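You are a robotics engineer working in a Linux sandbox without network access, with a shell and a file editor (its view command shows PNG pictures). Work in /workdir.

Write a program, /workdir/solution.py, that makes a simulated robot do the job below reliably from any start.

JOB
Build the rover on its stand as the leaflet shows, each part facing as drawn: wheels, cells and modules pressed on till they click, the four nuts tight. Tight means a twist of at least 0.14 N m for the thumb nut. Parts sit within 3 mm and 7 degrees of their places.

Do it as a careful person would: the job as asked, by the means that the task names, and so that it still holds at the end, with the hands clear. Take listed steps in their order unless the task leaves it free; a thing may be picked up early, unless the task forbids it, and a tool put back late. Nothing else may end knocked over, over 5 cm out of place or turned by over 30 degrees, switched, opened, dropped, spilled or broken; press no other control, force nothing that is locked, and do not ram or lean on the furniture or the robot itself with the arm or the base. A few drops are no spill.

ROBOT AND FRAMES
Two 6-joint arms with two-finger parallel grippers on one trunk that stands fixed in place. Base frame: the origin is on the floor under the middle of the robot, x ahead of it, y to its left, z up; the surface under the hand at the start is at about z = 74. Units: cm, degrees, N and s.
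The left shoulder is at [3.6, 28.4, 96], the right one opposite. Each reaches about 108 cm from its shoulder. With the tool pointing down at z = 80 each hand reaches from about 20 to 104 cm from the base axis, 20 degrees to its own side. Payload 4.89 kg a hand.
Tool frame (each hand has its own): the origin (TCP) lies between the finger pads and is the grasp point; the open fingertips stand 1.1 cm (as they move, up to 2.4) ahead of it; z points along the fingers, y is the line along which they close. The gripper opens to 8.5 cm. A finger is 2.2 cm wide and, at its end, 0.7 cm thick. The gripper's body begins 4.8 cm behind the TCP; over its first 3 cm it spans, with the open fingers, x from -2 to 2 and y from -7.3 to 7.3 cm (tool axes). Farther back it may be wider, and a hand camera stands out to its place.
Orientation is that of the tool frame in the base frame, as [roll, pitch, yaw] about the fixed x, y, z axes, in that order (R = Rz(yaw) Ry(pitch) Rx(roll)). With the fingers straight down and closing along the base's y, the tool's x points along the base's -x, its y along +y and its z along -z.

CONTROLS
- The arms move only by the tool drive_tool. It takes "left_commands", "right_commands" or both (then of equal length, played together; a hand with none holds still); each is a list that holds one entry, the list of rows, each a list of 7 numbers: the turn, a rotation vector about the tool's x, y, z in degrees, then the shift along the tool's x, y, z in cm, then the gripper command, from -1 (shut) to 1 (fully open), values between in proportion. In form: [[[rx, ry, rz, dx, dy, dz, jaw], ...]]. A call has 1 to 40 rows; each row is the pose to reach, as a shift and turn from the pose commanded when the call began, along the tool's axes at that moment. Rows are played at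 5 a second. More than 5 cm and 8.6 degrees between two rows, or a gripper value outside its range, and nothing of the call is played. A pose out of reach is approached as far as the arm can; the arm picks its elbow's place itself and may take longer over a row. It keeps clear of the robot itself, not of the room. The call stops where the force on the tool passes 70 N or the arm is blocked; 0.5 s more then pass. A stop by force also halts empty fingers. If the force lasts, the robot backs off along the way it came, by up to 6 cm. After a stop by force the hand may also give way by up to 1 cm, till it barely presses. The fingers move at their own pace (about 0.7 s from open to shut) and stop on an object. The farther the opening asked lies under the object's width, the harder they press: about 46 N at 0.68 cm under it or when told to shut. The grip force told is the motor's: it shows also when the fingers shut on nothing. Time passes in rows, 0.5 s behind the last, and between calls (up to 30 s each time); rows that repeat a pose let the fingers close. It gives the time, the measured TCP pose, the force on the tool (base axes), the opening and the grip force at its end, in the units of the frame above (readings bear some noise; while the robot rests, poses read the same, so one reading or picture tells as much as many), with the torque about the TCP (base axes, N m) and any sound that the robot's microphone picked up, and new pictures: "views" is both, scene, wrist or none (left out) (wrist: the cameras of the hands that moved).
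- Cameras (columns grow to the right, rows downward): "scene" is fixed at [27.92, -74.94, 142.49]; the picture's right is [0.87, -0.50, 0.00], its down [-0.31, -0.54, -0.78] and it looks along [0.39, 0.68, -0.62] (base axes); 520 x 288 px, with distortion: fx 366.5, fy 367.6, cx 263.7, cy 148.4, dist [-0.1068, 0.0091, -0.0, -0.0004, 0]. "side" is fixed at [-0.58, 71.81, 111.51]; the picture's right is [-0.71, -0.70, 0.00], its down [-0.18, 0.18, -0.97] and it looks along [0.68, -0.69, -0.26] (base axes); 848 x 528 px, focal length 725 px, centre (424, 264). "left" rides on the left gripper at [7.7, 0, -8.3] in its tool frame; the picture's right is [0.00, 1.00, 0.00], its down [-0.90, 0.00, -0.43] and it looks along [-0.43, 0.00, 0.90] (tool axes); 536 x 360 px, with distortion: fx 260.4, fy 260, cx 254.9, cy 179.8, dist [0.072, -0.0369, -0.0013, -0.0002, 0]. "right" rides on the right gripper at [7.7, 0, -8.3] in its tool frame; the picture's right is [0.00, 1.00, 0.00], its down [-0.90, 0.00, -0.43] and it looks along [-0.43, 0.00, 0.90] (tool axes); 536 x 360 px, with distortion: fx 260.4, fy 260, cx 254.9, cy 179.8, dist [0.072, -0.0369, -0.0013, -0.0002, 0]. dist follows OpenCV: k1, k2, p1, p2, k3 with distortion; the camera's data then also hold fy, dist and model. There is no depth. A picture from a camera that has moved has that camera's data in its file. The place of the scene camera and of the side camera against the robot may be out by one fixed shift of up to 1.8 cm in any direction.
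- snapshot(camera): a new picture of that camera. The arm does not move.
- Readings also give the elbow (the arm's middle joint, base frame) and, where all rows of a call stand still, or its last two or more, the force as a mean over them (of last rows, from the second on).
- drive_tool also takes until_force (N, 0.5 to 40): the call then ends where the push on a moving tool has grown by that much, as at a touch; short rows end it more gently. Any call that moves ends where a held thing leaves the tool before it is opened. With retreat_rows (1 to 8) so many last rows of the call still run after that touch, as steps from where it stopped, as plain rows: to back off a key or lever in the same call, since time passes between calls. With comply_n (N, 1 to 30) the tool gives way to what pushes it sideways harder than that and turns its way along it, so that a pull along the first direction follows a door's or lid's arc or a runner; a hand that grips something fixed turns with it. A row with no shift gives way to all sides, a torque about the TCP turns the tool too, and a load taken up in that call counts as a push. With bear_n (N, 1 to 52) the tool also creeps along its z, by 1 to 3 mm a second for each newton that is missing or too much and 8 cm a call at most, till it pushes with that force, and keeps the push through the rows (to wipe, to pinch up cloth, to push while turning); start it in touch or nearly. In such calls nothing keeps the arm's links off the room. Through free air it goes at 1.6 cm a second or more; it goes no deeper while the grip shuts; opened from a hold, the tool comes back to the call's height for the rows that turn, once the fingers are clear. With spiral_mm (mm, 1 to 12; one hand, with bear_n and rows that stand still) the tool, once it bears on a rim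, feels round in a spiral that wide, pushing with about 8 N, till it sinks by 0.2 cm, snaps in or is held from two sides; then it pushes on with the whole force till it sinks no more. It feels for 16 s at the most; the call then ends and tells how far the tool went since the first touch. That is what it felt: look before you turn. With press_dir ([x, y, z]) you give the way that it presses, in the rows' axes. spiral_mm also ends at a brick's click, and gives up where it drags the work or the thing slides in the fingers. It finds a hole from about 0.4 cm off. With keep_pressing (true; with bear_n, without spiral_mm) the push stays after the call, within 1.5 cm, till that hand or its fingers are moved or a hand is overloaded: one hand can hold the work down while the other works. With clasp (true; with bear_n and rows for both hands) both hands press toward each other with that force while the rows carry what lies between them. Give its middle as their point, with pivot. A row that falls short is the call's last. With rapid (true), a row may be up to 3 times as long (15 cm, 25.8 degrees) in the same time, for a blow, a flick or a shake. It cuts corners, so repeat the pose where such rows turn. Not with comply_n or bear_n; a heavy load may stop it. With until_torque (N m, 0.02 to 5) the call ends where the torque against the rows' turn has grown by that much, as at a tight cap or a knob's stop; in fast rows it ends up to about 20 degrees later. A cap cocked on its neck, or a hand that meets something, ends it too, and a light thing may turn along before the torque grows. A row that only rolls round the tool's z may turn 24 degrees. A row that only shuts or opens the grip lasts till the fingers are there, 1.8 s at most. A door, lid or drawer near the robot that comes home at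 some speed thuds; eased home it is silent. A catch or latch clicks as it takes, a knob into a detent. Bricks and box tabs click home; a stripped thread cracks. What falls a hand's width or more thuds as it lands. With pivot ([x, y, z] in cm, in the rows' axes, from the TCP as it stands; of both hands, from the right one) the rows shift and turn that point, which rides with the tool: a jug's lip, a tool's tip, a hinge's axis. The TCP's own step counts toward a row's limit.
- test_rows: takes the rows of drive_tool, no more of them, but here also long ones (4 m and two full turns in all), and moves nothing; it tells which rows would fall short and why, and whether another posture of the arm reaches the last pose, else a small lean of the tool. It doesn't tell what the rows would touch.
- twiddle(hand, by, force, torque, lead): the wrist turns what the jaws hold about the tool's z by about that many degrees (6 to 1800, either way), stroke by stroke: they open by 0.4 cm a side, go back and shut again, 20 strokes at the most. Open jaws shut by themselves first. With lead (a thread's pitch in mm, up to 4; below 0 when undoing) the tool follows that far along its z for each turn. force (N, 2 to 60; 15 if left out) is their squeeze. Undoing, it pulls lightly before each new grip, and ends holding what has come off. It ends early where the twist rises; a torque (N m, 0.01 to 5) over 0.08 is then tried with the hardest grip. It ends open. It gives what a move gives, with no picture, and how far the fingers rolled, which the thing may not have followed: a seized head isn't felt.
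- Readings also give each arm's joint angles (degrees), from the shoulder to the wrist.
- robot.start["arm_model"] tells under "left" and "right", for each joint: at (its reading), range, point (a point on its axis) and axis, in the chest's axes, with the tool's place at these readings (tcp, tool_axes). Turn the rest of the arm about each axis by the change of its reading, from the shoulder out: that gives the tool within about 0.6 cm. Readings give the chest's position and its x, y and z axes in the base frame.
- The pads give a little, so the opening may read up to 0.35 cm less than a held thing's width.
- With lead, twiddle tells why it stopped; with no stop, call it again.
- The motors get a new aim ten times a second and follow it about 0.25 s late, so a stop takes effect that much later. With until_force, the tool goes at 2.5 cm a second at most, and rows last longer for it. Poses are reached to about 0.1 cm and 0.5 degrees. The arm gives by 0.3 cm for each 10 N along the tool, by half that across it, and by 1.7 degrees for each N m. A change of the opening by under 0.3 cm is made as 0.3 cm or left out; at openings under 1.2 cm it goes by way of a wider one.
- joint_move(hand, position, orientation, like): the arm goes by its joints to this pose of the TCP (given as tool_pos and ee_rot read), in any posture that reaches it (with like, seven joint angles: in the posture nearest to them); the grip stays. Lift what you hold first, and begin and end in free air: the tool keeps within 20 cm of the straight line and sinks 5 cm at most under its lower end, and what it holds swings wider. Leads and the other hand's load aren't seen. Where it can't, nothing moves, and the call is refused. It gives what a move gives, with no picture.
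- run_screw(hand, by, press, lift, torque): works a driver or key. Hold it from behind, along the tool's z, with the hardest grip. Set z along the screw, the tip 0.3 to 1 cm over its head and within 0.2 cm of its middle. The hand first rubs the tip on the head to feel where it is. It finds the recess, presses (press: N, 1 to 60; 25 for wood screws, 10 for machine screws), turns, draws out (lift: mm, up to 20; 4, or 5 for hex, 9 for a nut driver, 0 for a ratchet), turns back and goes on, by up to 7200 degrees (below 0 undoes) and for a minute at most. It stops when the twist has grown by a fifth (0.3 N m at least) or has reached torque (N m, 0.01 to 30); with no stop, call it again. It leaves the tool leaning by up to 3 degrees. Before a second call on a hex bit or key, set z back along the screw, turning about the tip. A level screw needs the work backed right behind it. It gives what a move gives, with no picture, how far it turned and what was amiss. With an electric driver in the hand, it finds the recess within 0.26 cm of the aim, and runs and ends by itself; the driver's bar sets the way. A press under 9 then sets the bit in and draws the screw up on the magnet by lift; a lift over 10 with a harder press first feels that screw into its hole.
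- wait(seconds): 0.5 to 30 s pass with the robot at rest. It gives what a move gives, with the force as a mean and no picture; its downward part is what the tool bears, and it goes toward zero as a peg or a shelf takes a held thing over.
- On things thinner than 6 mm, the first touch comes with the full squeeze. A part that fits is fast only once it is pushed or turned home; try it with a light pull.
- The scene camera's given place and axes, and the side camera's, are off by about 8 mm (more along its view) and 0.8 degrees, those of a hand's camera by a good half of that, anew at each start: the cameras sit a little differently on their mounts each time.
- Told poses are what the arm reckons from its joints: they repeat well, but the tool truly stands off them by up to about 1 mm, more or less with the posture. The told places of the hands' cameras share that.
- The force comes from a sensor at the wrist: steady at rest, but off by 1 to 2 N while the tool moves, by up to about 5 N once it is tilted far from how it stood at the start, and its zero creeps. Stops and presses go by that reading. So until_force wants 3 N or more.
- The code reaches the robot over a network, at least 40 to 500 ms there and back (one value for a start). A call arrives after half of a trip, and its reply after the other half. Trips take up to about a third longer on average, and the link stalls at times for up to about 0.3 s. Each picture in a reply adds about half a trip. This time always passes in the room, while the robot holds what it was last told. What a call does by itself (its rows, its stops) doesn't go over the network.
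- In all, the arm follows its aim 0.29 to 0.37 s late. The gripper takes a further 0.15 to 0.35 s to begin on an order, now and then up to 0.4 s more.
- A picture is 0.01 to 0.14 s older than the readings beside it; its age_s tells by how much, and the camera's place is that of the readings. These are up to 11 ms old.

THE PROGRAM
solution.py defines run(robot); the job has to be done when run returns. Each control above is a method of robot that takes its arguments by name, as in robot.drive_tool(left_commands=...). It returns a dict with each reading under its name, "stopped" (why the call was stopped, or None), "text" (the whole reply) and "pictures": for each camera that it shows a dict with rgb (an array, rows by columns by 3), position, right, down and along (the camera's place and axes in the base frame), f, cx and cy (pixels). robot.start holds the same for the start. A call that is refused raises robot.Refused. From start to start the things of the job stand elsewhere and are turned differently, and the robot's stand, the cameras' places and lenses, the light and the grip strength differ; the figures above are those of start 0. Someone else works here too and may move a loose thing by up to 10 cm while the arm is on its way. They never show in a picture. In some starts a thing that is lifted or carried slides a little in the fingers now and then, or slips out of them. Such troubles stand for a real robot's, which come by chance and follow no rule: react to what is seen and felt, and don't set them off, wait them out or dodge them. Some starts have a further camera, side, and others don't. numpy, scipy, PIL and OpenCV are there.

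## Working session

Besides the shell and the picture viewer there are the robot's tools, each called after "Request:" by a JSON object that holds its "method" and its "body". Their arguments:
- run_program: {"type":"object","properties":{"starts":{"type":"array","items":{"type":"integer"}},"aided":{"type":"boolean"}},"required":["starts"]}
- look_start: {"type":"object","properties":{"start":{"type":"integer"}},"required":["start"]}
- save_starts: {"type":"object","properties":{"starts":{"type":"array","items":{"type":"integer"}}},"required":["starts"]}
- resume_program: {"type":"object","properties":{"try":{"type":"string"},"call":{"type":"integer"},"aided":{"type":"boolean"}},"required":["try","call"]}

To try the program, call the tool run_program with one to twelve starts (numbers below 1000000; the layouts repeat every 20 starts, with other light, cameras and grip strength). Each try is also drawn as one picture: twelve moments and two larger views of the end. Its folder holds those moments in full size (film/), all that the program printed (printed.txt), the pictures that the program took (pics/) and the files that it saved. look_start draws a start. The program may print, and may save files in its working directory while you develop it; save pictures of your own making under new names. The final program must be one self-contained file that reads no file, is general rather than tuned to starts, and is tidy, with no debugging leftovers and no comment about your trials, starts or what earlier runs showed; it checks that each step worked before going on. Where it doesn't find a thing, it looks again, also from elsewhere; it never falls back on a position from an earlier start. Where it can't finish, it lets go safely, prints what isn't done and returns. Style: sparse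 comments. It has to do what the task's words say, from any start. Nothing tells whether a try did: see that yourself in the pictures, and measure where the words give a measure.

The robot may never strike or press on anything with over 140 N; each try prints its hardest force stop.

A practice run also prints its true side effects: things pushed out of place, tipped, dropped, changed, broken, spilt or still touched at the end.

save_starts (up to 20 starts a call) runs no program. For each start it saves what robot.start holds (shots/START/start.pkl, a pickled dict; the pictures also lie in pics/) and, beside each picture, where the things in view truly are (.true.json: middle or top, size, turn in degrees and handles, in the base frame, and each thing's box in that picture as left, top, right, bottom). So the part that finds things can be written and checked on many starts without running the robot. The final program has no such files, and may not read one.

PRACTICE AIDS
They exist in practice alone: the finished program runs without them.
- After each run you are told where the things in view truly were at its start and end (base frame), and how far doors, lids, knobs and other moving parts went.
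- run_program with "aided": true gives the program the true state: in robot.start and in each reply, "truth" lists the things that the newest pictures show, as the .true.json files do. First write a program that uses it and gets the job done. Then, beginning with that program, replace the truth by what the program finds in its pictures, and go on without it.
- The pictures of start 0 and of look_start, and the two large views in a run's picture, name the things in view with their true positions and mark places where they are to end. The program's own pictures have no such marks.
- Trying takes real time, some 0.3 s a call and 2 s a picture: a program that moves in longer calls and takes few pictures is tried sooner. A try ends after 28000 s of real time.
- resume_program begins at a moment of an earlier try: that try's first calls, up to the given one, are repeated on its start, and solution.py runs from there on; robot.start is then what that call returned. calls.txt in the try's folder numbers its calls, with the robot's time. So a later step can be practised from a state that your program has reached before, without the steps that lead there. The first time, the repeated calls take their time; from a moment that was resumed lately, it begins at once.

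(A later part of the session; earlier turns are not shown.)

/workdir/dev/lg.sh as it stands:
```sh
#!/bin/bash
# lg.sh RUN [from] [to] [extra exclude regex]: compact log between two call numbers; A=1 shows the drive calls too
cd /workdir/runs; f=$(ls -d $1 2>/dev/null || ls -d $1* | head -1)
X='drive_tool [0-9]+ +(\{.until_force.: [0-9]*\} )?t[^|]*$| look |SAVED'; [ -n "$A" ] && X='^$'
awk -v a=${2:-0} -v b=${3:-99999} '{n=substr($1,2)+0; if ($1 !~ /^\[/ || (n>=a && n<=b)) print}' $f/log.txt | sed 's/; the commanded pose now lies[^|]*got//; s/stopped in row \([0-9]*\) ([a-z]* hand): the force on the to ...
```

Request:
{"method": "run_program", "body": {"starts": [48,49,50,51,52,53,54,55,46,40,58,45]}}

```text
start 48: the program ran to its end; ended at 1573 s after 693 calls; force stops 0; side effects: none; picture: runs/024_start48/film.png
truly, at the start (base frame, cm): rover motor middle [56.5, 17.4, 75.2], turned -6.0 degrees; rover motor middle [54.9, -10.7, 75.2], turned 169.0 degrees; deck spacer middle [56.6, 37.4, 75.8], turned 153.0 degrees; deck spacer middle [86.7, 11.2, 75.8], turned -106.0 degrees; deck spacer middle [70.1, 13.6, 75.8], turned -163.0 degrees; deck spacer middle [75.4, 36.6, 75.8], turned -77.0 degrees; rover deck middle [87.5, -36.4, 75.4], turned -141.0 degrees; rover wheel middle [56.2, 26.4, 77.2], turned 0.0 degrees; rover wheel middle [56.2, -20.4, 77.2], turned -180.0 degrees; rover cell middle [68.6, 30.6, 74.9], turned 19.0 degrees; rover cell middle [56.7, 2.2, 74.9], turned -79.0 degrees; thumb nut middle [63.9, -22.9, 74.6], turned -54.0 degrees; thumb nut middle [60.4, -27.8, 74.6], turned 99.0 degrees; thumb nut middle [63.8, -46.5, 74.6], turned 170.0 degrees; thumb nut middle [88.1, -17.7, 74.6], turned 54.0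 degrees; control board middle [54.2, -42.6, 75.2], turned -77.0 degrees
truly, at the end (base frame, cm): rover motor middle [73.6, 8.5, 77.8], turned 90.0 degrees; rover motor middle [73.5, -2.3, 77.8], turned 90.0 degrees; deck spacer middle [61.7, -0.8, 78.4], turned 152.0 degrees; deck spacer middle [78.4, -1.5, 78.4], turned -91.0 degrees; deck spacer middle [61.8, 7.2, 78.4], turned -148.0 degrees; deck spacer middle [78.4, 7.6, 78.4], turned -74.0 degrees; rover deck middle [69.9, 3.1, 81.6], turned -90.0 degrees; rover wheel middle [71.5, 10.4, 77.7], turned 3.0 degrees; rover wheel middle [71.4, -4.3, 77.7], turned 150.0 degrees; rover cell middle [67.6, 3.1, 77.8], turned -90.0 degrees; rover cell middle [64.4, 3.1, 77.7], turned -90.0 degrees; thumb nut middle [61.8, 7.2, 81.8], turned 136.0 degrees; thumb nut middle [61.7, -0.8, 81.8], turned -60.0 degrees; thumb nut middle [78.4, 7.6, 81.8], turned 13.0 degrees; thumb nut middle [78.3, -1.6, 81.8], turned -131.0 degrees; control board middle [74.7, 3.1, 81.9], turned -91.0 degrees
motor: forced drop
wheel: forced drop
nut: forced drop
nut: the nut is not where it was
The rover is built.

start 49: the program ran to its end; ended at 2133 s after 859 calls; force stops 0; side effects: none; picture: runs/024_start49/film.png
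truly, at the start (base frame, cm): rover motor middle [50.8, 10.4, 75.2], turned -11.0 degrees; rover motor middle [51.2, -17.6, 75.2], turned -170.0 degrees; deck spacer middle [76.5, -11.7, 75.8], turned 1.0 degrees; deck spacer middle [51.1, 16.2, 75.8], turned 172.0 degrees; deck spacer middle [79.3, -0.4, 75.8], turned 32.0 degrees; deck spacer middle [61.2, 26.0, 75.8], turned 163.0 degrees; rover deck middle [68.3, -44.4, 75.4], turned -5.0 degrees; rover wheel middle [51.2, 21.4, 77.2], turned 0.0 degrees; rover wheel middle [51.2, -25.4, 77.2], turned 180.0 degrees; rover cell middle [81.5, 27.0, 74.9], turned -73.0 degrees; rover cell middle [81.2, 36.1, 74.9], turned 55.0 degrees; thumb nut middle [44.2, -15.1, 74.6], turned 151.0 degrees; thumb nut middle [57.0, -30.3, 74.6], turned 175.0 degrees; thumb nut middle [52.7, -37.3, 74.6], turned 146.0 degrees; thumb nut middle [56.1, -50.3, 74.6], turned -26.0 degrees; control board middle [77.2, -18.5, 75.2], turned -108.0 degrees
truly, at the end (base frame, cm): rover motor middle [68.7, 3.4, 77.8], turned 89.0 degrees; rover motor middle [68.6, -7.4, 77.8], turned 89.0 degrees; deck spacer middle [73.4, -6.6, 78.4], turned -15.0 degrees; deck spacer middle [56.8, -5.8, 78.4], turned 155.0 degrees; deck spacer middle [57.0, 2.1, 78.4], turned 10.0 degrees; deck spacer middle [73.5, 2.6, 78.4], turned -83.0 degrees; rover deck middle [65.1, -1.9, 81.6], turned -91.0 degrees; rover wheel middle [66.7, 5.4, 77.7], turned 43.0 degrees; rover wheel middle [66.5, -9.3, 77.7], turned 150.0 degrees; rover cell middle [59.5, -1.9, 77.8], turned -90.0 degrees; rover cell middle [62.7, -1.9, 77.7], turned -90.0 degrees; thumb nut middle [56.8, -5.8, 81.8], turned -36.0 degrees; thumb nut middle [56.9, 2.2, 81.8], turned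 4.0 degrees; thumb nut middle [73.4, -6.7, 81.8], turned 6.0 degrees; thumb nut middle [73.5, 2.5, 81.8], turned -164.0 degrees; control board middle [69.9, -1.9, 81.9], turned -91.0 degrees
cell: forced drop
cell: the left hand stopped in row 16 (left hand): the held thing left the tool
cell: the left hand stopped in row 11 (left hand): the held thing left the tool
spacer: forced drop
nut: the nut is not where it was
driver: forced drop
sonar: forced drop
sonar: the right hand stopped in row 6 (right hand): the held thing left the tool
The rover is built.

start 50: the program ran to its end; ended at 2236 s after 799 calls; force stops 0; side effects: none; picture: runs/024_start50/film.png
truly, at the start (base frame, cm): rover motor middle [45.4, 24.0, 75.2], turned 7.0 degrees; rover motor middle [42.9, 4.1, 75.2], turned 177.0 degrees; deck spacer middle [72.7, 15.9, 75.8], turned 47.0 degrees; deck spacer middle [64.5, 37.4, 75.8], turned 95.0 degrees; deck spacer middle [69.7, 43.4, 75.8], turned -32.0 degrees; deck spacer middle [77.8, 11.2, 75.8], turned 115.0 degrees; rover deck middle [60.3, -25.3, 75.4], turned -87.0 degrees; rover wheel middle [46.2, 36.4, 77.2], turned 0.0 degrees; rover wheel middle [46.2, -10.4, 77.2], turned 180.0 degrees; rover cell middle [67.3, 27.2, 74.9], turned 44.0 degrees; rover cell middle [74.2, 32.7, 74.9], turned -14.0 degrees; thumb nut middle [73.4, -11.2, 74.6], turned 73.0 degrees; thumb nut middle [41.4, -17.9, 74.6], turned -82.0 degrees; thumb nut middle [50.6, -34.6, 74.6], turned 150.0 degrees; thumb nut middle [43.6, -4.0, 74.6], turned 15.0 degrees; control board middle [75.9, 0.2, 75.2], turned 3.0 degrees
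truly, at the end (base frame, cm): rover motor middle [63.7, 18.4, 77.8], turned 90.0 degrees; rover motor middle [63.6, 7.6, 77.8], turned 90.0 degrees; deck spacer middle [68.4, 8.5, 78.4], turned 8.0 degrees; deck spacer middle [51.9, 17.1, 78.4], turned 67.0 degrees; deck spacer middle [68.4, 17.6, 78.4], turned -47.0 degrees; deck spacer middle [51.9, 9.1, 78.4], turned 143.0 degrees; rover deck middle [60.1, 13.1, 81.6], turned -90.0 degrees; rover wheel middle [61.6, 20.4, 77.7], turned 27.0 degrees; rover wheel middle [61.5, 5.7, 77.7], turned 148.0 degrees; rover cell middle [54.5, 13.1, 77.8], turned -90.0 degrees; rover cell middle [57.7, 13.1, 77.7], turned -90.0 degrees; thumb nut middle [68.4, 8.4, 81.8], turned -113.0 degrees; thumb nut middle [51.8, 9.1, 81.8], turned 92.0 degrees; thumb nut middle [51.9, 17.1, 81.8], turned 10.0 degrees; thumb nut middle [68.5, 17.6, 81.8], turned -34.0 degrees; control board middle [64.9, 13.1, 81.9], turned -90.0 degrees
spacer: forced drop
deck: forced drop
nut: the grip missed
nut: the nut is not where it was
nut: the left hand stopped in row 5 (left hand): the held thing left the tool
driver: forced drop
driver: the left hand stopped in row 17 (left hand): the held thing left the tool
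sonar: the right hand falls short
sonar: the right hand falls short
sonar: the right hand falls short
sonar: the right hand falls short
sonar: the right hand falls short
sonar: the right hand falls short
sonar: the right hand falls short
sonar: the right hand falls short
sonar: the right hand falls short
sonar: the right hand falls short
sonar: the right hand falls short
STAGE FAILED the sonar could not be put in
radio: the right hand falls short
radio: the right hand falls short
radio: the right hand falls short
radio: the right hand falls short
radio: the right hand falls short
radio: the right hand falls short
radio: the right hand falls short
radio: the right hand falls short
radio: the right hand falls short
radio: the right hand falls short
radio: the right hand falls short
STAGE FAILED the radio could not be put in
The rover is built.

start 51: the program ran to its end; ended at 1938 s after 868 calls; force stops 0; side effects: rover driver on the floor; picture: runs/024_start51/film.png
truly, at the start (base frame, cm): rover motor middle [44.7, 29.7, 75.2], turned -5.0 degrees; rover motor middle [43.5, 3.2, 75.2], turned 176.0 degrees; deck spacer middle [68.6, -3.4, 75.8], turned 41.0 degrees; deck spacer middle [50.9, 45.5, 75.8], turned 87.0 degrees; deck spacer middle [72.5, 36.4, 75.8], turned 4.0 degrees; deck spacer middle [69.6, 41.2, 75.8], turned -23.0 degrees; rover deck middle [68.9, -21.8, 75.4], turned 16.0 degrees; rover wheel middle [41.2, 41.4, 77.2], turned 0.0 degrees; rover wheel middle [41.2, -5.4, 77.2], turned 180.0 degrees; rover cell middle [57.9, 56.0, 74.9], turned 129.0 degrees; rover cell middle [63.6, 38.2, 74.9], turned 129.0 degrees; thumb nut middle [38.0, -18.7, 74.6], turned 69.0 degrees; thumb nut middle [40.5, 8.3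, 74.6], turned 107.0 degrees; thumb nut middle [51.4, -12.3, 74.6], turned -31.0 degrees; thumb nut middle [56.0, 8.8, 74.6], turned 128.0 degrees; control board middle [47.5, -22.7, 75.2], turned -167.0 degrees
truly, at the end (base frame, cm): rover motor middle [58.7, 23.4, 77.8], turned 89.0 degrees; rover motor middle [58.5, 12.6, 77.8], turned 89.0 degrees; deck spacer middle [63.3, 13.3, 78.4], turned 7.0 degrees; deck spacer middle [63.5, 22.5, 78.4], turned 66.0 degrees; deck spacer middle [46.8, 14.2, 78.4], turned 19.0 degrees; deck spacer middle [46.9, 22.2, 78.4], turned -53.0 degrees; rover deck middle [55.0, 18.1, 81.6], turned -91.0 degrees; rover wheel middle [56.6, 25.4, 77.7], turned 26.0 degrees; rover wheel middle [56.4, 10.7, 77.7], turned 162.0 degrees; rover cell middle [49.4, 18.2, 77.8], turned -90.0 degrees; rover cell middle [52.6, 18.1, 77.7], turned -91.0 degrees; thumb nut middle [63.5, 22.5, 81.8], turned -93.0 degrees; thumb nut middle [46.7, 14.2, 81.8], turned -80.0 degrees; thumb nut middle [63.3, 13.3, 81.8], turned 158.0 degrees; thumb nut middle [46.9, 22.2, 81.8], turned -87.0 degrees; control board middle [59.8, 17.9, 81.9], turned -91.0 degrees
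motor: it is not in its place
spacer: forced drop
deck: forced drop
board: forced drop
driver: forced drop
driver: the driver is not where it was
driver: none is in sight
driver: none is in sight
driver: none is in sight
STAGE FAILED the driver could not be put in
The rover is built.

start 52: the program ran to its end; ended at 2034 s after 758 calls; force stops 0; side effects: none; picture: runs/024_start52/film.png
truly, at the start (base frame, cm): rover motor middle [41.7, 14.1, 75.2], turned -15.0 degrees; rover motor middle [44.2, -9.3, 75.2], turned -166.0 degrees; deck spacer middle [53.4, 36.4, 75.8], turned 77.0 degrees; deck spacer middle [54.8, 40.4, 75.8], turned -125.0 degrees; deck spacer middle [42.6, 8.1, 75.8], turned 78.0 degrees; deck spacer middle [61.0, 13.0, 75.8], turned 166.0 degrees; rover deck middle [56.3, -40.7, 75.4], turned -14.0 degrees; rover wheel middle [41.2, 26.4, 77.2], turned 0.0 degrees; rover wheel middle [41.2, -20.4, 77.2], turned 180.0 degrees; rover cell middle [69.7, 23.0, 74.9], turned 140.0 degrees; rover cell middle [39.3, 5.5, 74.9], turned -90.0 degrees; thumb nut middle [39.7, -2.7, 74.6], turned -33.0 degrees; thumb nut middle [36.8, -11.0, 74.6], turned -141.0 degrees; thumb nut middle [77.9, -27.2, 74.6], turned 125.0 degrees; thumb nut middle [73.1, -31.0, 74.6], turned -94.0 degrees; control board middle [56.0, -6.9, 75.2], turned -178.0 degrees
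truly, at the end (base frame, cm): rover motor middle [58.6, 8.4, 77.8], turned 90.0 degrees; rover motor middle [58.6, -2.4, 77.8], turned 90.0 degrees; deck spacer middle [46.9, 7.1, 78.4], turned 39.0 degrees; deck spacer middle [63.4, -1.5, 78.4], turned -142.0 degrees; deck spacer middle [63.5, 7.6, 78.4], turned 97.0 degrees; deck spacer middle [46.8, -1.0, 78.4], turned 166.0 degrees; rover deck middle [55.1, 3.0, 81.6], turned -90.0 degrees; rover wheel middle [56.5, -4.3, 77.7], turned -151.0 degrees; rover wheel middle [56.5, 10.4, 77.7], turned -7.0 degrees; rover cell middle [52.6, 3.0, 77.8], turned -91.0 degrees; rover cell middle [49.4, 3.0, 77.7], turned -90.0 degrees; thumb nut middle [46.8, -0.9, 81.8], turned 125.0 degrees; thumb nut middle [46.8, 7.1, 81.8], turned 35.0 degrees; thumb nut middle [63.4, 7.6, 81.8], turned -122.0 degrees; thumb nut middle [63.4, -1.6, 81.8], turned 94.0 degrees; control board middle [59.9, 3.0, 81.9], turned -90.0 degrees
motor: it is not in its place
spacer: it is not in its place
deck: forced drop
driver: forced drop
sonar: forced drop
radio: forced drop
The rover is built.

start 53: the program ran to its end; ended at 2847 s after 1049 calls; force stops 0; side effects: none; picture: runs/024_start53/film.png
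truly, at the start (base frame, cm): rover motor middle [50.3, 12.4, 75.2], turned -26.0 degrees; rover motor middle [53.3, -9.5, 75.2], turned 171.0 degrees; deck spacer middle [64.0, 34.6, 75.8], turned 73.0 degrees; deck spacer middle [74.7, 26.2, 75.8], turned 90.0 degrees; deck spacer middle [70.8, 31.1, 75.8], turned 80.0 degrees; deck spacer middle [51.9, 22.9, 75.8], turned 105.0 degrees; rover deck middle [65.5, -37.5, 75.4], turned -72.0 degrees; rover wheel middle [51.2, 31.4, 77.2], turned 0.0 degrees; rover wheel middle [51.2, -15.4, 77.2], turned 180.0 degrees; rover cell middle [58.8, 40.2, 74.9], turned -75.0 degrees; rover cell middle [77.7, 35.9, 74.9], turned -165.0 degrees; thumb nut middle [59.8, -3.1, 74.6], turned 81.0 degrees; thumb nut middle [47.3, 3.7, 74.6], turned -102.0 degrees; thumb nut middle [54.5, -4.6, 74.6], turned 173.0 degrees; thumb nut middle [47.4, -20.5, 74.6], turned -83.0 degrees; control board middle [77.0, -12.9, 75.4], turned 37.0 degrees
truly, at the end (base frame, cm): rover motor middle [68.7, 13.4, 77.8], turned 89.0 degrees; rover motor middle [68.6, 2.6, 77.8], turned 89.0 degrees; deck spacer middle [73.5, 12.6, 78.4], turned 68.0 degrees; deck spacer middle [56.8, 4.2, 78.4], turned 105.0 degrees; deck spacer middle [73.4, 3.4, 78.4], turned 79.0 degrees; deck spacer middle [56.9, 12.2, 78.4], turned 92.0 degrees; rover deck middle [65.1, 8.0, 81.6], turned -91.0 degrees; rover wheel middle [66.6, 15.4, 77.7], turned 26.0 degrees; rover wheel middle [66.5, 0.7, 77.7], turned 150.0 degrees; rover cell middle [59.4, 8.1, 77.8], turned -90.0 degrees; rover cell middle [62.6, 8.1, 77.8], turned -91.0 degrees; thumb nut middle [56.9, 12.2, 81.8], turned -135.0 degrees; thumb nut middle [56.8, 4.2, 81.8], turned 55.0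 degrees; thumb nut middle [73.5, 12.6, 81.8], turned -66.0 degrees; thumb nut middle [73.4, 3.4, 81.8], turned 104.0 degrees; control board middle [69.9, 8.0, 81.9], turned -91.0 degrees
motor: it is not in its place
deck: forced drop
nut: forced drop
board: forced drop
sonar: forced drop
sonar: the sonar is not where it was
sonar: no grip is free
sonar: the sonar is not where it was
sonar: no grip is free
sonar: no grip is free
sonar: the sonar is not where it was
sonar: the sonar is not where it was
sonar: the sonar is not where it was
sonar: no grip is free
sonar: no grip is free
STAGE FAILED the sonar could not be put in
radio: forced drop
The rover is built.

start 54: the program ran to its end; ended at 1847 s after 762 calls; force stops 0; side effects: none; picture: runs/024_start54/film.png
truly, at the start (base frame, cm): rover motor middle [44.7, 18.9, 75.2], turned 1.0 degrees; rover motor middle [42.8, -0.8, 75.2], turned 164.0 degrees; deck spacer middle [60.7, 47.7, 75.8], turned -117.0 degrees; deck spacer middle [61.5, 42.9, 75.8], turned -92.0 degrees; deck spacer middle [80.9, 44.8, 75.8], turned 3.0 degrees; deck spacer middle [64.8, 43.6, 75.8], turned 119.0 degrees; rover deck middle [69.3, -30.2, 75.4], turned -175.0 degrees; rover wheel middle [46.2, 36.4, 77.2], turned 0.0 degrees; rover wheel middle [46.2, -10.4, 77.2], turned -180.0 degrees; rover cell middle [43.4, 43.7, 74.9], turned -169.0 degrees; rover cell middle [68.4, 27.7, 74.9], turned -148.0 degrees; thumb nut middle [41.7, 7.1, 74.6], turned 91.0 degrees; thumb nut middle [52.3, 4.0, 74.6], turned 8.0 degrees; thumb nut middle [43.2, 12.6, 74.6], turned -169.0 degrees; thumb nut middle [48.1, -34.1, 74.6], turned -8.0 degrees; control board middle [75.5, 30.0, 75.2], turned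 85.0 degrees
truly, at the end (base frame, cm): rover motor middle [63.6, 18.4, 77.8], turned 90.0 degrees; rover motor middle [63.6, 7.6, 77.8], turned 90.0 degrees; deck spacer middle [68.4, 8.4, 78.4], turned -130.0 degrees; deck spacer middle [51.8, 16.9, 78.4], turned -121.0 degrees; deck spacer middle [68.4, 17.6, 78.4], turned -12.0 degrees; deck spacer middle [51.8, 9.0, 78.4], turned 120.0 degrees; rover deck middle [59.9, 13.0, 81.6], turned -90.0 degrees; rover wheel middle [61.5, 20.3, 77.7], turned -2.0 degrees; rover wheel middle [61.5, 5.6, 77.7], turned 154.0 degrees; rover cell middle [54.4, 12.9, 77.8], turned -90.0 degrees; rover cell middle [57.6, 13.0, 77.8], turned -90.0 degrees; thumb nut middle [51.7, 16.9, 81.8], turned -95.0 degrees; thumb nut middle [68.4, 8.4, 81.8], turned 143.0 degrees; thumb nut middle [51.8, 8.9, 81.8], turned -24.0 degrees; thumb nut middle [68.3, 17.6, 81.8], turned -176.0 degrees; control board middle [64.7, 13.0, 81.9], turned -90.0 degrees
wheel: forced drop
deck: forced drop
board: forced drop
sonar: the sonar is not where it was
sonar: forced drop
radio: forced drop
The rover is built.

start 55: the program ran to its end; ended at 3564 s after 1386 calls; force stops 0; side effects: none; picture: runs/024_start55/film.png
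truly, at the start (base frame, cm): rover motor middle [41.5, 35.5, 75.2], turned 4.0 degrees; rover motor middle [41.8, 7.2, 75.2], turned 178.0 degrees; deck spacer middle [38.2, 13.3, 75.8], turned 109.0 degrees; deck spacer middle [36.6, 22.9, 75.8], turned 56.0 degrees; deck spacer middle [64.2, 52.5, 75.8], turned -120.0 degrees; deck spacer middle [34.1, 34.9, 75.8], turned 102.0 degrees; rover deck middle [69.2, -20.0, 75.4], turned 35.0 degrees; rover wheel middle [41.2, 41.4, 77.2], turned 0.0 degrees; rover wheel middle [41.2, -5.4, 77.2], turned 180.0 degrees; rover cell middle [67.2, 48.0, 74.9], turned 170.0 degrees; rover cell middle [55.1, 28.7, 74.9], turned -133.0 degrees; thumb nut middle [53.9, -26.0, 74.6], turned 174.0 degrees; thumb nut middle [53.5, -31.1, 74.6], turned -10.0 degrees; thumb nut middle [39.9, -17.2, 74.6], turned -75.0 degrees; thumb nut middle [71.1, -5.0, 74.6], turned 1.0 degrees; control board middle [68.6, 2.8, 75.2], turned 161.0 degrees
truly, at the end (base frame, cm): rover motor middle [59.2, 30.0, 76.6], turned 29.0 degrees; rover motor middle [60.8, 19.7, 78.8], turned -83.0 degrees; deck spacer middle [48.9, 19.9, 78.9], turned 106.0 degrees; deck spacer middle [48.1, 27.5, 76.7], turned 43.0 degrees; deck spacer middle [64.5, 29.9, 76.5], turned -129.0 degrees; deck spacer middle [65.5, 21.2, 79.1], turned 94.0 degrees; rover deck middle [56.6, 25.4, 81.2], turned -84.0 degrees; rover wheel middle [57.0, 31.8, 76.9], turned 22.0 degrees; rover wheel middle [58.9, 17.6, 79.4], turned -170.0 degrees; rover cell middle [51.1, 23.7, 77.2], turned -84.0 degrees; rover cell middle [54.3, 24.1, 77.2], turned -84.0 degrees; thumb nut middle [48.0, 28.4, 79.9], turned 20.0 degrees; thumb nut middle [64.4, 30.9, 79.8], turned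 -154.0 degrees; thumb nut middle [48.8, 20.8, 82.2], turned 122.0 degrees; thumb nut middle [65.4, 22.1, 82.4], turned 180.0 degrees; control board middle [65.7, 33.5, 75.2], turned -62.0 degrees
motor: forced drop
wheel: forced drop
board: forced drop
board: it does not go in
board: the rover gives way
board: it does not go in
board: it does not go in
board: it does not go in
board: the rover gives way
board: the fingers met something
board: it does not go in
board: the rover gives way
board: the left hand falls short
STAGE FAILED the board could not be put in
Stopped: the board could not be put in. Not in place: board, driver, sonar, radio

start 46: the program ran to its end; ended at 1877 s after 809 calls; force stops 0; side effects: none; picture: runs/024_start46/film.png
truly, at the start (base frame, cm): rover motor middle [50.0, 11.3, 75.2], turned -13.0 degrees; rover motor middle [51.9, -10.2, 75.2], turned -171.0 degrees; deck spacer middle [79.1, 22.4, 75.8], turned -74.0 degrees; deck spacer middle [68.5, 12.4, 75.8], turned -173.0 degrees; deck spacer middle [74.1, 24.4, 75.8], turned 171.0 degrees; deck spacer middle [78.8, 13.9, 75.8], turned 45.0 degrees; rover deck middle [89.2, -36.6, 75.4], turned 95.0 degrees; rover wheel middle [51.2, 26.4, 77.2], turned 0.0 degrees; rover wheel middle [51.2, -20.4, 77.2], turned 180.0 degrees; rover cell middle [60.6, 35.8, 74.9], turned -36.0 degrees; rover cell middle [79.3, 38.6, 74.9], turned -147.0 degrees; thumb nut middle [46.1, -32.1, 74.6], turned -83.0 degrees; thumb nut middle [51.1, -1.8, 74.6], turned 90.0 degrees; thumb nut middle [54.6, -41.1, 74.6], turned -9.0 degrees; thumb nut middle [79.6, -11.6, 74.6], turned 102.0 degrees; control board middle [70.1, -31.3, 75.2], turned 123.0 degrees
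truly, at the end (base frame, cm): rover motor middle [68.8, 8.4, 77.8], turned 89.0 degrees; rover motor middle [68.5, -2.4, 77.8], turned 89.0 degrees; deck spacer middle [73.5, 7.5, 78.4], turned -75.0 degrees; deck spacer middle [56.8, -0.7, 78.4], turned -98.0 degrees; deck spacer middle [73.3, -1.7, 78.4], turned 73.0 degrees; deck spacer middle [56.9, 7.3, 78.4], turned 30.0 degrees; rover deck middle [65.0, 3.1, 81.6], turned -91.0 degrees; rover wheel middle [66.4, -4.3, 77.7], turned -149.0 degrees; rover wheel middle [66.7, 10.4, 77.7], turned -29.0 degrees; rover cell middle [59.4, 3.2, 77.8], turned -91.0 degrees; rover cell middle [62.6, 3.1, 77.8], turned -91.0 degrees; thumb nut middle [73.5, 7.5, 81.8], turned 94.0 degrees; thumb nut middle [56.7, -0.8, 81.8], turned -112.0 degrees; thumb nut middle [56.9, 7.2, 81.8], turned -158.0 degrees; thumb nut middle [73.3, -1.7, 81.8], turned -92.0 degrees; control board middle [69.8, 3.0, 81.9], turned -91.0 degrees
motor: forced drop
wheel: forced drop
cell: forced drop
nut: the right hand stopped in row 5 (right hand): the held thing left the tool
nut: forced drop
nut: the left hand stopped in row 8 (left hand): the held thing left the tool
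board: forced drop
driver: forced drop
The rover is built.

start 40: the program ran to its end; ended at 1734 s after 700 calls; force stops 0; side effects: none; picture: runs/024_start40/film.png
truly, at the start (base frame, cm): rover motor middle [58.1, 20.7, 75.2], turned 15.0 degrees; rover motor middle [52.8, -8.2, 75.2], turned 167.0 degrees; deck spacer middle [60.0, 37.2, 75.8], turned -160.0 degrees; deck spacer middle [51.5, 17.1, 75.8], turned -116.0 degrees; deck spacer middle [67.5, 19.6, 75.8], turned 91.0 degrees; deck spacer middle [78.8, 17.1, 75.8], turned 75.0 degrees; rover deck middle [85.9, -32.7, 75.4], turned 103.0 degrees; rover wheel middle [56.2, 31.4, 77.2], turned 0.0 degrees; rover wheel middle [56.2, -15.4, 77.2], turned 180.0 degrees; rover cell middle [69.9, 39.4, 74.9], turned -122.0 degrees; rover cell middle [87.5, 38.0, 74.9], turned 92.0 degrees; thumb nut middle [49.3, -19.0, 74.6], turned 22.0 degrees; thumb nut middle [64.1, -22.8, 74.6], turned -64.0 degrees; thumb nut middle [55.7, 1.8, 74.6], turned -54.0 degrees; thumb nut middle [53.4, -29.0, 74.6], turned -16.0 degrees; control board middle [54.2, 8.2, 75.2], turned -25.0 degrees
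truly, at the end (base frame, cm): rover motor middle [73.7, 13.4, 77.8], turned 90.0 degrees; rover motor middle [73.6, 2.6, 77.8], turned 90.0 degrees; deck spacer middle [78.4, 3.3, 78.4], turned 68.0 degrees; deck spacer middle [61.9, 4.0, 78.4], turned -131.0 degrees; deck spacer middle [61.9, 12.0, 78.4], turned 92.0 degrees; deck spacer middle [78.4, 12.6, 78.4], turned 26.0 degrees; rover deck middle [70.0, 7.9, 81.6], turned -90.0 degrees; rover wheel middle [71.6, 15.3, 77.7], turned 29.0 degrees; rover wheel middle [71.5, 0.6, 77.7], turned 150.0 degrees; rover cell middle [64.4, 8.0, 77.8], turned -91.0 degrees; rover cell middle [67.6, 8.0, 77.8], turned -90.0 degrees; thumb nut middle [78.5, 12.6, 81.8], turned -146.0 degrees; thumb nut middle [61.9, 12.0, 81.8], turned 124.0 degrees; thumb nut middle [61.8, 4.0, 81.8], turned 106.0 degrees; thumb nut middle [78.4, 3.4, 81.8], turned 173.0 degrees; control board middle [74.8, 7.9, 81.9], turned -91.0 degrees
cell: forced drop
cell: the cell is not where it was
spacer: forced drop
deck: forced drop
board: forced drop
driver: forced drop
The rover is built.

start 58: the program ran to its end; ended at 1889 s after 814 calls; force stops 0; side effects: none; picture: runs/024_start58/film.png
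truly, at the start (base frame, cm): rover motor middle [58.1, 18.8, 75.2], turned -9.0 degrees; rover motor middle [58.9, -13.0, 75.2], turned 163.0 degrees; deck spacer middle [66.2, 30.6, 75.8], turned 152.0 degrees; deck spacer middle [90.1, 34.1, 75.8], turned 90.0 degrees; deck spacer middle [80.6, 31.8, 75.8], turned -99.0 degrees; deck spacer middle [80.0, 39.3, 75.8], turned 103.0 degrees; rover deck middle [68.9, -38.5, 75.4], turned 92.0 degrees; rover wheel middle [56.2, 26.4, 77.2], turned 0.0 degrees; rover wheel middle [56.2, -20.4, 77.2], turned -180.0 degrees; rover cell middle [55.5, 10.5, 74.9], turned 29.0 degrees; rover cell middle [58.3, 37.8, 74.9], turned -79.0 degrees; thumb nut middle [57.8, -28.0, 74.6], turned -97.0 degrees; thumb nut middle [53.7, -35.2, 74.6], turned -12.0 degrees; thumb nut middle [48.8, -10.9, 74.6], turned -33.0 degrees; thumb nut middle [63.8, -26.2, 74.6], turned 64.0 degrees; control board middle [83.6, -25.5, 75.2], turned 150.0 degrees
truly, at the end (base frame, cm): rover motor middle [73.7, 8.5, 77.8], turned 90.0 degrees; rover motor middle [73.6, -2.3, 77.8], turned 90.0 degrees; deck spacer middle [78.4, -1.6, 78.4], turned 97.0 degrees; deck spacer middle [78.4, 7.6, 78.4], turned 88.0 degrees; deck spacer middle [61.8, 7.1, 78.4], turned -116.0 degrees; deck spacer middle [61.8, -0.9, 78.4], turned 102.0 degrees; rover deck middle [70.0, 3.1, 81.6], turned -90.0 degrees; rover wheel middle [71.6, 10.4, 77.7], turned 30.0 degrees; rover wheel middle [71.5, -4.3, 77.7], turned -4.0 degrees; rover cell middle [64.4, 3.1, 77.8], turned -90.0 degrees; rover cell middle [67.6, 3.1, 77.8], turned -91.0 degrees; thumb nut middle [78.4, -1.6, 81.8], turned 77.0 degrees; thumb nut middle [61.8, 7.1, 81.8], turned -163.0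 degrees; thumb nut middle [61.8, -0.9, 81.8], turned 142.0 degrees; thumb nut middle [78.4, 7.6, 81.8], turned -102.0 degrees; control board middle [74.8, 3.1, 81.9], turned -91.0 degrees
wheel: forced drop
cell: forced drop
spacer: it is not in its place
spacer: the spacer is not where it was
board: forced drop
driver: forced drop
sonar: forced drop
radio: there is no clear way
radio: there is no clear way
radio: there is no clear way
radio: there is no clear way
radio: there is no clear way
radio: there is no clear way
radio: there is no clear way
radio: there is no clear way
radio: there is no clear way
radio: there is no clear way
radio: there is no clear way
STAGE FAILED the radio could not be put in
The rover is built.

start 45: the program ran to its end; ended at 2050 s after 903 calls; force stops 0; side effects: none; picture: runs/024_start45/film.png
truly, at the start (base frame, cm): rover motor middle [41.7, 21.2, 75.2], turned -23.0 degrees; rover motor middle [38.2, -1.5, 75.2], turned 151.0 degrees; deck spacer middle [35.5, 20.6, 75.8], turned 110.0 degrees; deck spacer middle [64.7, 27.5, 75.8], turned 42.0 degrees; deck spacer middle [62.5, 37.6, 75.8], turned -170.0 degrees; deck spacer middle [75.7, 31.7, 75.8], turned -41.0 degrees; rover deck middle [63.8, -33.7, 75.4], turned 79.0 degrees; rover wheel middle [41.2, 31.4, 77.2], turned 0.0 degrees; rover wheel middle [41.2, -15.4, 77.2], turned 180.0 degrees; rover cell middle [68.2, 9.7, 74.9], turned 104.0 degrees; rover cell middle [50.7, 40.4, 74.9], turned -148.0 degrees; thumb nut middle [45.0, -5.5, 74.6], turned 3.0 degrees; thumb nut middle [38.9, -7.6, 74.6], turned -43.0 degrees; thumb nut middle [48.7, -24.4, 74.6], turned -144.0 degrees; thumb nut middle [43.9, -35.2, 74.6], turned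 31.0 degrees; control board middle [68.5, -7.3, 75.2], turned 12.0 degrees
truly, at the end (base frame, cm): rover motor middle [58.7, 13.4, 77.8], turned 89.0 degrees; rover motor middle [58.6, 2.6, 77.8], turned 89.0 degrees; deck spacer middle [46.9, 12.2, 78.4], turned 73.0 degrees; deck spacer middle [46.8, 4.2, 78.4], turned 60.0 degrees; deck spacer middle [63.3, 3.4, 78.4], turned 99.0 degrees; deck spacer middle [63.5, 12.6, 78.4], turned 31.0 degrees; rover deck middle [54.9, 8.1, 81.6], turned -91.0 degrees; rover wheel middle [56.6, 15.4, 77.7], turned 1.0 degrees; rover wheel middle [56.5, 0.7, 77.7], turned 151.0 degrees; rover cell middle [52.6, 8.1, 77.8], turned -91.0 degrees; rover cell middle [49.4, 8.1, 77.8], turned -91.0 degrees; thumb nut middle [46.8, 4.2, 81.8], turned 159.0 degrees; thumb nut middle [46.9, 12.2, 81.8], turned 130.0 degrees; thumb nut middle [63.4, 3.4, 81.8], turned 43.0 degrees; thumb nut middle [63.5, 12.6, 81.8], turned -125.0 degrees; control board middle [59.8, 8.1, 82.0], turned -91.0 degrees
wheel: forced drop
spacer: it is not in its place
board: forced drop
driver: forced drop
driver: there is no clear way
driver: it does not go in
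radio: forced drop
The rover is built.
```

```bash
cd /workdir && diff -rq src /tmp/src_024; ls runs | grep 024 | tr '\n' ' '; echo; grep -m3 -E "out of reach" runs/024_start50/log.txt | cut -c1-420; n=$(grep -m1 "falls short" runs/024_start50/log.txt | sed 's/^\[\([0-9]*\).*/\1/'); W=230 A=1 dev/lg.sh 024_start50 $((n-7)) $((n+4))
```

```text
024_start40 024_start45 024_start46 024_start48 024_start49 024_start50 024_start51 024_start52 024_start53 024_start54 024_start55 024_start58 
[752 2766s]    r drive_tool 10  t2151 [ 42.75 -32.44  82.98] F [ 0.9 -1.2  0.6] T [0.2  0.18 0.06] w 5.84 g 0.0 | right hand out of reach, approached as far as the arm can: row 8 (row 8: the arm would meet the robot's body; short by 0.3 cm and 9.0 degrees)
[753 2767s]    r drive_tool 7  t2152 [ 42.74 -32.45  83.59] F [ 0.7 -0.7  0.5] T [0.13 0.15 0.03] w 5.84 g 0.1 | right hand out of reach, approached as far as the arm can: row 2 (row 2: the arm would meet the robot's body; short by 0.9 cm and 0.0 degrees)
[754 2770s]    r drive_tool 11  t2155 [ 42.74 -32.45  83.59] F [ 0.6 -0.7  0.6] T [0.13 0.14 0.03] w 5.84 g 0.1 | right hand out of reach, approached as far as the arm can: row 2 (row 2: the arm would meet the robot's body; short by 4.4 cm and 5.0 degrees)
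[745] look right v238 [-65.38 -14.05 -91.67] age 0.04
[746] r drive_tool 14 t2132 [65.59 14.22 91.66] F [0.2 0.2 -0.4] T [0.01 0.01 0.01] w 8.53 g 0.1 
[747] look right v239 [-65.59 -14.22 -91.66] age 0.032
[747] realign d[0.024 -0.042 -0.001] r[0.01 -0.03 -0.08] 0.36
[747] CHECK driver d[-0.008 0.044 0.057] r[-0.26 0.94 0.2] [0.07 0.99] 0.43 True
[747] SAVED 747 ==== 17 sonar
[747] plan sonar [45.04 -33.107 75.24] [109.52 -88.33 -125.65] right 3.58 [42.433 -32.404 76.981] [177.76 45.54 162.28] -> [61.166 -3.849 77.868] [179.95 -45.07 -179.94] layover
[748] r drive_tool 15 t2141 [43.87 -32.52 82.95] F [0.2 0.1 -0.3] T [0.01 -0.01 0.02] w 8.53 g 0.2 
[749] look right v240 [-43.87 32.52 -82.95] age 0.036
[750] r drive_tool 14 t2145 [44.06 -32.79 82.96] F [0. -0.1 0.] T [0.04 -0.04 0.01] w 8.53 g 0.1 
[751] look right v241 [-44.06 32.79 -82.96] age 0.051
[751] inspected sonar d[0.002 -0.034 -0.043] r[-1.36 0.94 -0.14] [45.042 -33.141 75.197] [175.83 -89.96 167.91] [2.87 0.69 0.35]
[751] plan sonar [45.042 -33.141 75.197] [175.83 -89.96 167.91] right 3.41 [42.465 -32.39 76.964] [180. 45.04 163.74] -> [61.166 -3.849 77.868] [179.95 -45.07 -179.94] layover
[752] r drive_tool 10 t2151 [42.75 -32.44 82.98] F [0.9 -1.2 0.6] T [0.2 0.18 0.06] w 5.84 g 0.0 | right hand out of reach, approached as far as the arm can: row 8 (row 8: the arm would meet the robot's body; short by 0.3 cm and 9
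[752] SETBACK the right hand falls short
[753] r drive_tool 7 t2152 [42.74 -32.45 83.59] F [0.7 -0.7 0.5] T [0.13 0.15 0.03] w 5.84 g 0.1 | right hand out of reach, approached as far as the arm can: row 2 (row 2: the arm would meet the robot's body; short by 0.9 cm and 0
[753] SAVED 753 ==== 17 sonar
[753] plan sonar [45.042 -33.141 75.197] [175.83 -89.96 167.91] left 0.1 [43.409 -32.665 76.974] [180. 0.04 163.74] -> [47.506 -30.54 76.978] [180. 0. 90.] layover
[754] r drive_tool 11 t2155 [42.74 -32.45 83.59] F [0.6 -0.7 0.6] T [0.13 0.14 0.03] w 5.84 g 0.1 | right hand out of reach, approached as far as the arm can: row 2 (row 2: the arm would meet the robot's body; short by 4.4 cm and 
[754] SETBACK the right hand falls short
[755] r drive_tool 7 t2156 [42.74 -32.45 83.59] F [0.7 -0.6 0.5] T [0.12 0.15 0.02] w 5.84 g 0.0 | right hand out of reach, approached as far as the arm can: row 1 (row 1: the arm would meet the robot's body; short by 0.7 cm and 0
[755] SAVED 755 ==== 17 sonar
[755] plan sonar [45.042 -33.141 75.197] [175.83 -89.96 167.91] left 0.1 [43.409 -32.665 76.974] [180. 0.04 163.74] -> [47.506 -30.54 76.978] [180. 0. 90.] layover
[756] r drive_tool 11 t2159 [42.74 -32.45 83.59] F [0.9 -0.7 0.6] T [0.13 0.18 0.03] w 5.84 g 0.0 | right hand out of reach, approached as far as the arm can: row 2 (row 2: the arm would meet the robot's body; short by 4.4 cm and 
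[756] SETBACK the right hand falls short
```

```bash
cd /workdir && n=$(grep -m1 "no clear way" runs/024_start58/log.txt | sed 's/^\[\([0-9]*\).*/\1/'); W=230 A=1 dev/lg.sh 024_start58 $((n-4)) $((n+1)) | head -16; echo; n=$(grep -m1 "no clear way" runs/024_start45/log.txt | sed 's/^\[\([0-9]*\).*/\1/'); W=230 A=1 dev/lg.sh 024_start45 $((n-9)) $((n+1)); echo; grep -h -B1 "it is not in its place" runs/024_start*/log.txt | grep CHECK | cut -c1-150
```

```text
[756] l drive_tool 17 t1732 [41.96 57.98 107.99] F [1. -0.2 0.4] T [0.01 0.11 0.] w 8.53 g 0.1 
[757] r drive_tool 18 t1737 [96.34 -28.8 82.89] F [1.1 -0.9 0.9] T [0.14 0.09 0.04] w 8.53 g 0.1 
[758] look right v238 [-96.34 28.8 -82.89] age 0.038
[759] r drive_tool 9 t1740 [93.11 -27.67 87.39] F [1.8 -0.7 1.1] T [0.13 0.22 0.06] w 8.53 g 0.1 
[760] look right v239 [-93.11 27.67 -87.39] age 0.036
[760] inspected radio d[0.034 0.045 -0.049] r[-1.61 1.47 1.11] [98.076 -29.039 74.969] [110.21 -89.98 -156.88] [2.71 0.52 0.66]
[760] plan radio [98.076 -29.039 74.969] [110.21 -89.98 -156.88] right 1.48 [97.446 -28.372 76.953] [179.98 15.01 133.32] -> [84.72 -32.01 76.954] [180. 15. 180.] layover
[760] SETBACK there is no clear way
[760] SAVED 760 ==== 18 radio
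[760] plan radio [98.076 -29.039 74.969] [110.21 -89.98 -156.88] right 2.18 [97.446 -28.372 76.953] [-179.98 -15.01 -46.68] -> [66.394 -33.366 76.954] [180. -15. 135.] layover
[761] r drive_tool 27 t1749 [96.12 -29.07 82.73] F [1.6 -0.7 1.6] T [0.07 0.21 0.04] w 8.53 g 0.2 

[625] l drive_tool 14 t1485 [65.18 39.06 82.9] F [-0.2 -0.1 -0.9] T [0. -0.07 -0.03] w 8.51 g 0.1 
[626] look left v196 [-65.18 -39.06 -82.9] age 0.108
[627] l drive_tool 14 t1489 [65.17 38.85 82.89] F [-0.2 -0.1 -0.9] T [0.01 -0.07 -0.04] w 8.51 g 0.0 
[628] look left v197 [-65.17 -38.85 -82.89] age 0.096
[628] inspected driver d[0.035 -0.025 0.004] r[0.29 0.01 0.54] [65.056 38.962 75.709] [180. -0.02 135.4] [2.75 0.42 0.47]
[628] plan driver [65.056 38.962 75.709] [180. -0.02 135.4] left 4.29 [63.661 40.338 76.654] [180. 44.98 135.4] -> [66.967 38.941 76.559] [180. -54.79 180.] layover
[629] l drive_tool 10 t1494 [63.62 40.33 81.19] F [0.6 1.5 -0.3] T [-0.19 0.05 -0.23] w 4.03 g 0.1 
[630] look left v198 [-63.62 -40.33 -81.19] age 0.106
[630] regrasp fit d[0.002 -0.008 0.007] r[0.01 0.01 -0.1]
[631] l drive_tool 10 {'until_force': 5} t1497 [63.64 40.34 76.65] F [0.6 1.8 0.] T [-0.2 0.09 -0.24] w 4.03 g 0.1 
[631] at grasp d[-0.025 0.008 -0.011] r[0.07 0.17 0.03]
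[632] l drive_tool 4 t1499 [63.63 40.35 76.65] F [0.3 2.3 0.2] T [-0.25 0.06 -0.26] w 2.6 g 38.9 
[633] look left v199 [-63.63 -40.35 -76.65] age 0.094
[633] hold [-0.776 0.003 2.065] [0.06 44.58 -0.01] pre d[-0.017 -0.009 -0.005] r[0.07 -0.25 -0.13] free d[-0.01 -0. -0.002] r[-0.01 -0.27 0.01] 0.34
[634] l drive_tool 5 t1501 [63.63 40.32 79.67] F [0.9 2.3 -1.1] T [-0.3 0.05 -0.32] w 2.6 g 38.5 
[634] SETBACK there is no clear way
[635] l drive_tool 5 t1503 [63.64 40.39 77.61] F [0.6 2.2 -0.4] T [-0.24 0.08 -0.26] w 2.6 g 38.5 

[324 904s] CHECK spacer d[ 0.341  0.247 -0.207] r[ 4.73  0.5  -0.  ] [0.47 4.76] 0.09 False
[59 207s] CHECK motor d[ 0.058 -0.062 -0.115] r[-0.2  -0.28 -1.42] [0.14 1.46] 0.13 False
[80 257s] CHECK motor d[ 0.156 -0.028 -0.356] r[ 1.12 -0.48 -1.14] [0.39 1.67] 0.1 False
[284 817s] CHECK spacer d[ 0.282  0.236 -0.203] r[ 0.12  0.47 -0.03] [0.42 0.48] 0.06 False
[83 246s] CHECK motor d[ 0.088 -0.063 -0.293] r[-6.36  0.21 -0.56] [0.31 6.39] 0.12 False
[306 761s] CHECK spacer d[0.157 0.106 0.074] r[-1.26  1.59  0.  ] [0.2  2.03] 0.04 False
```

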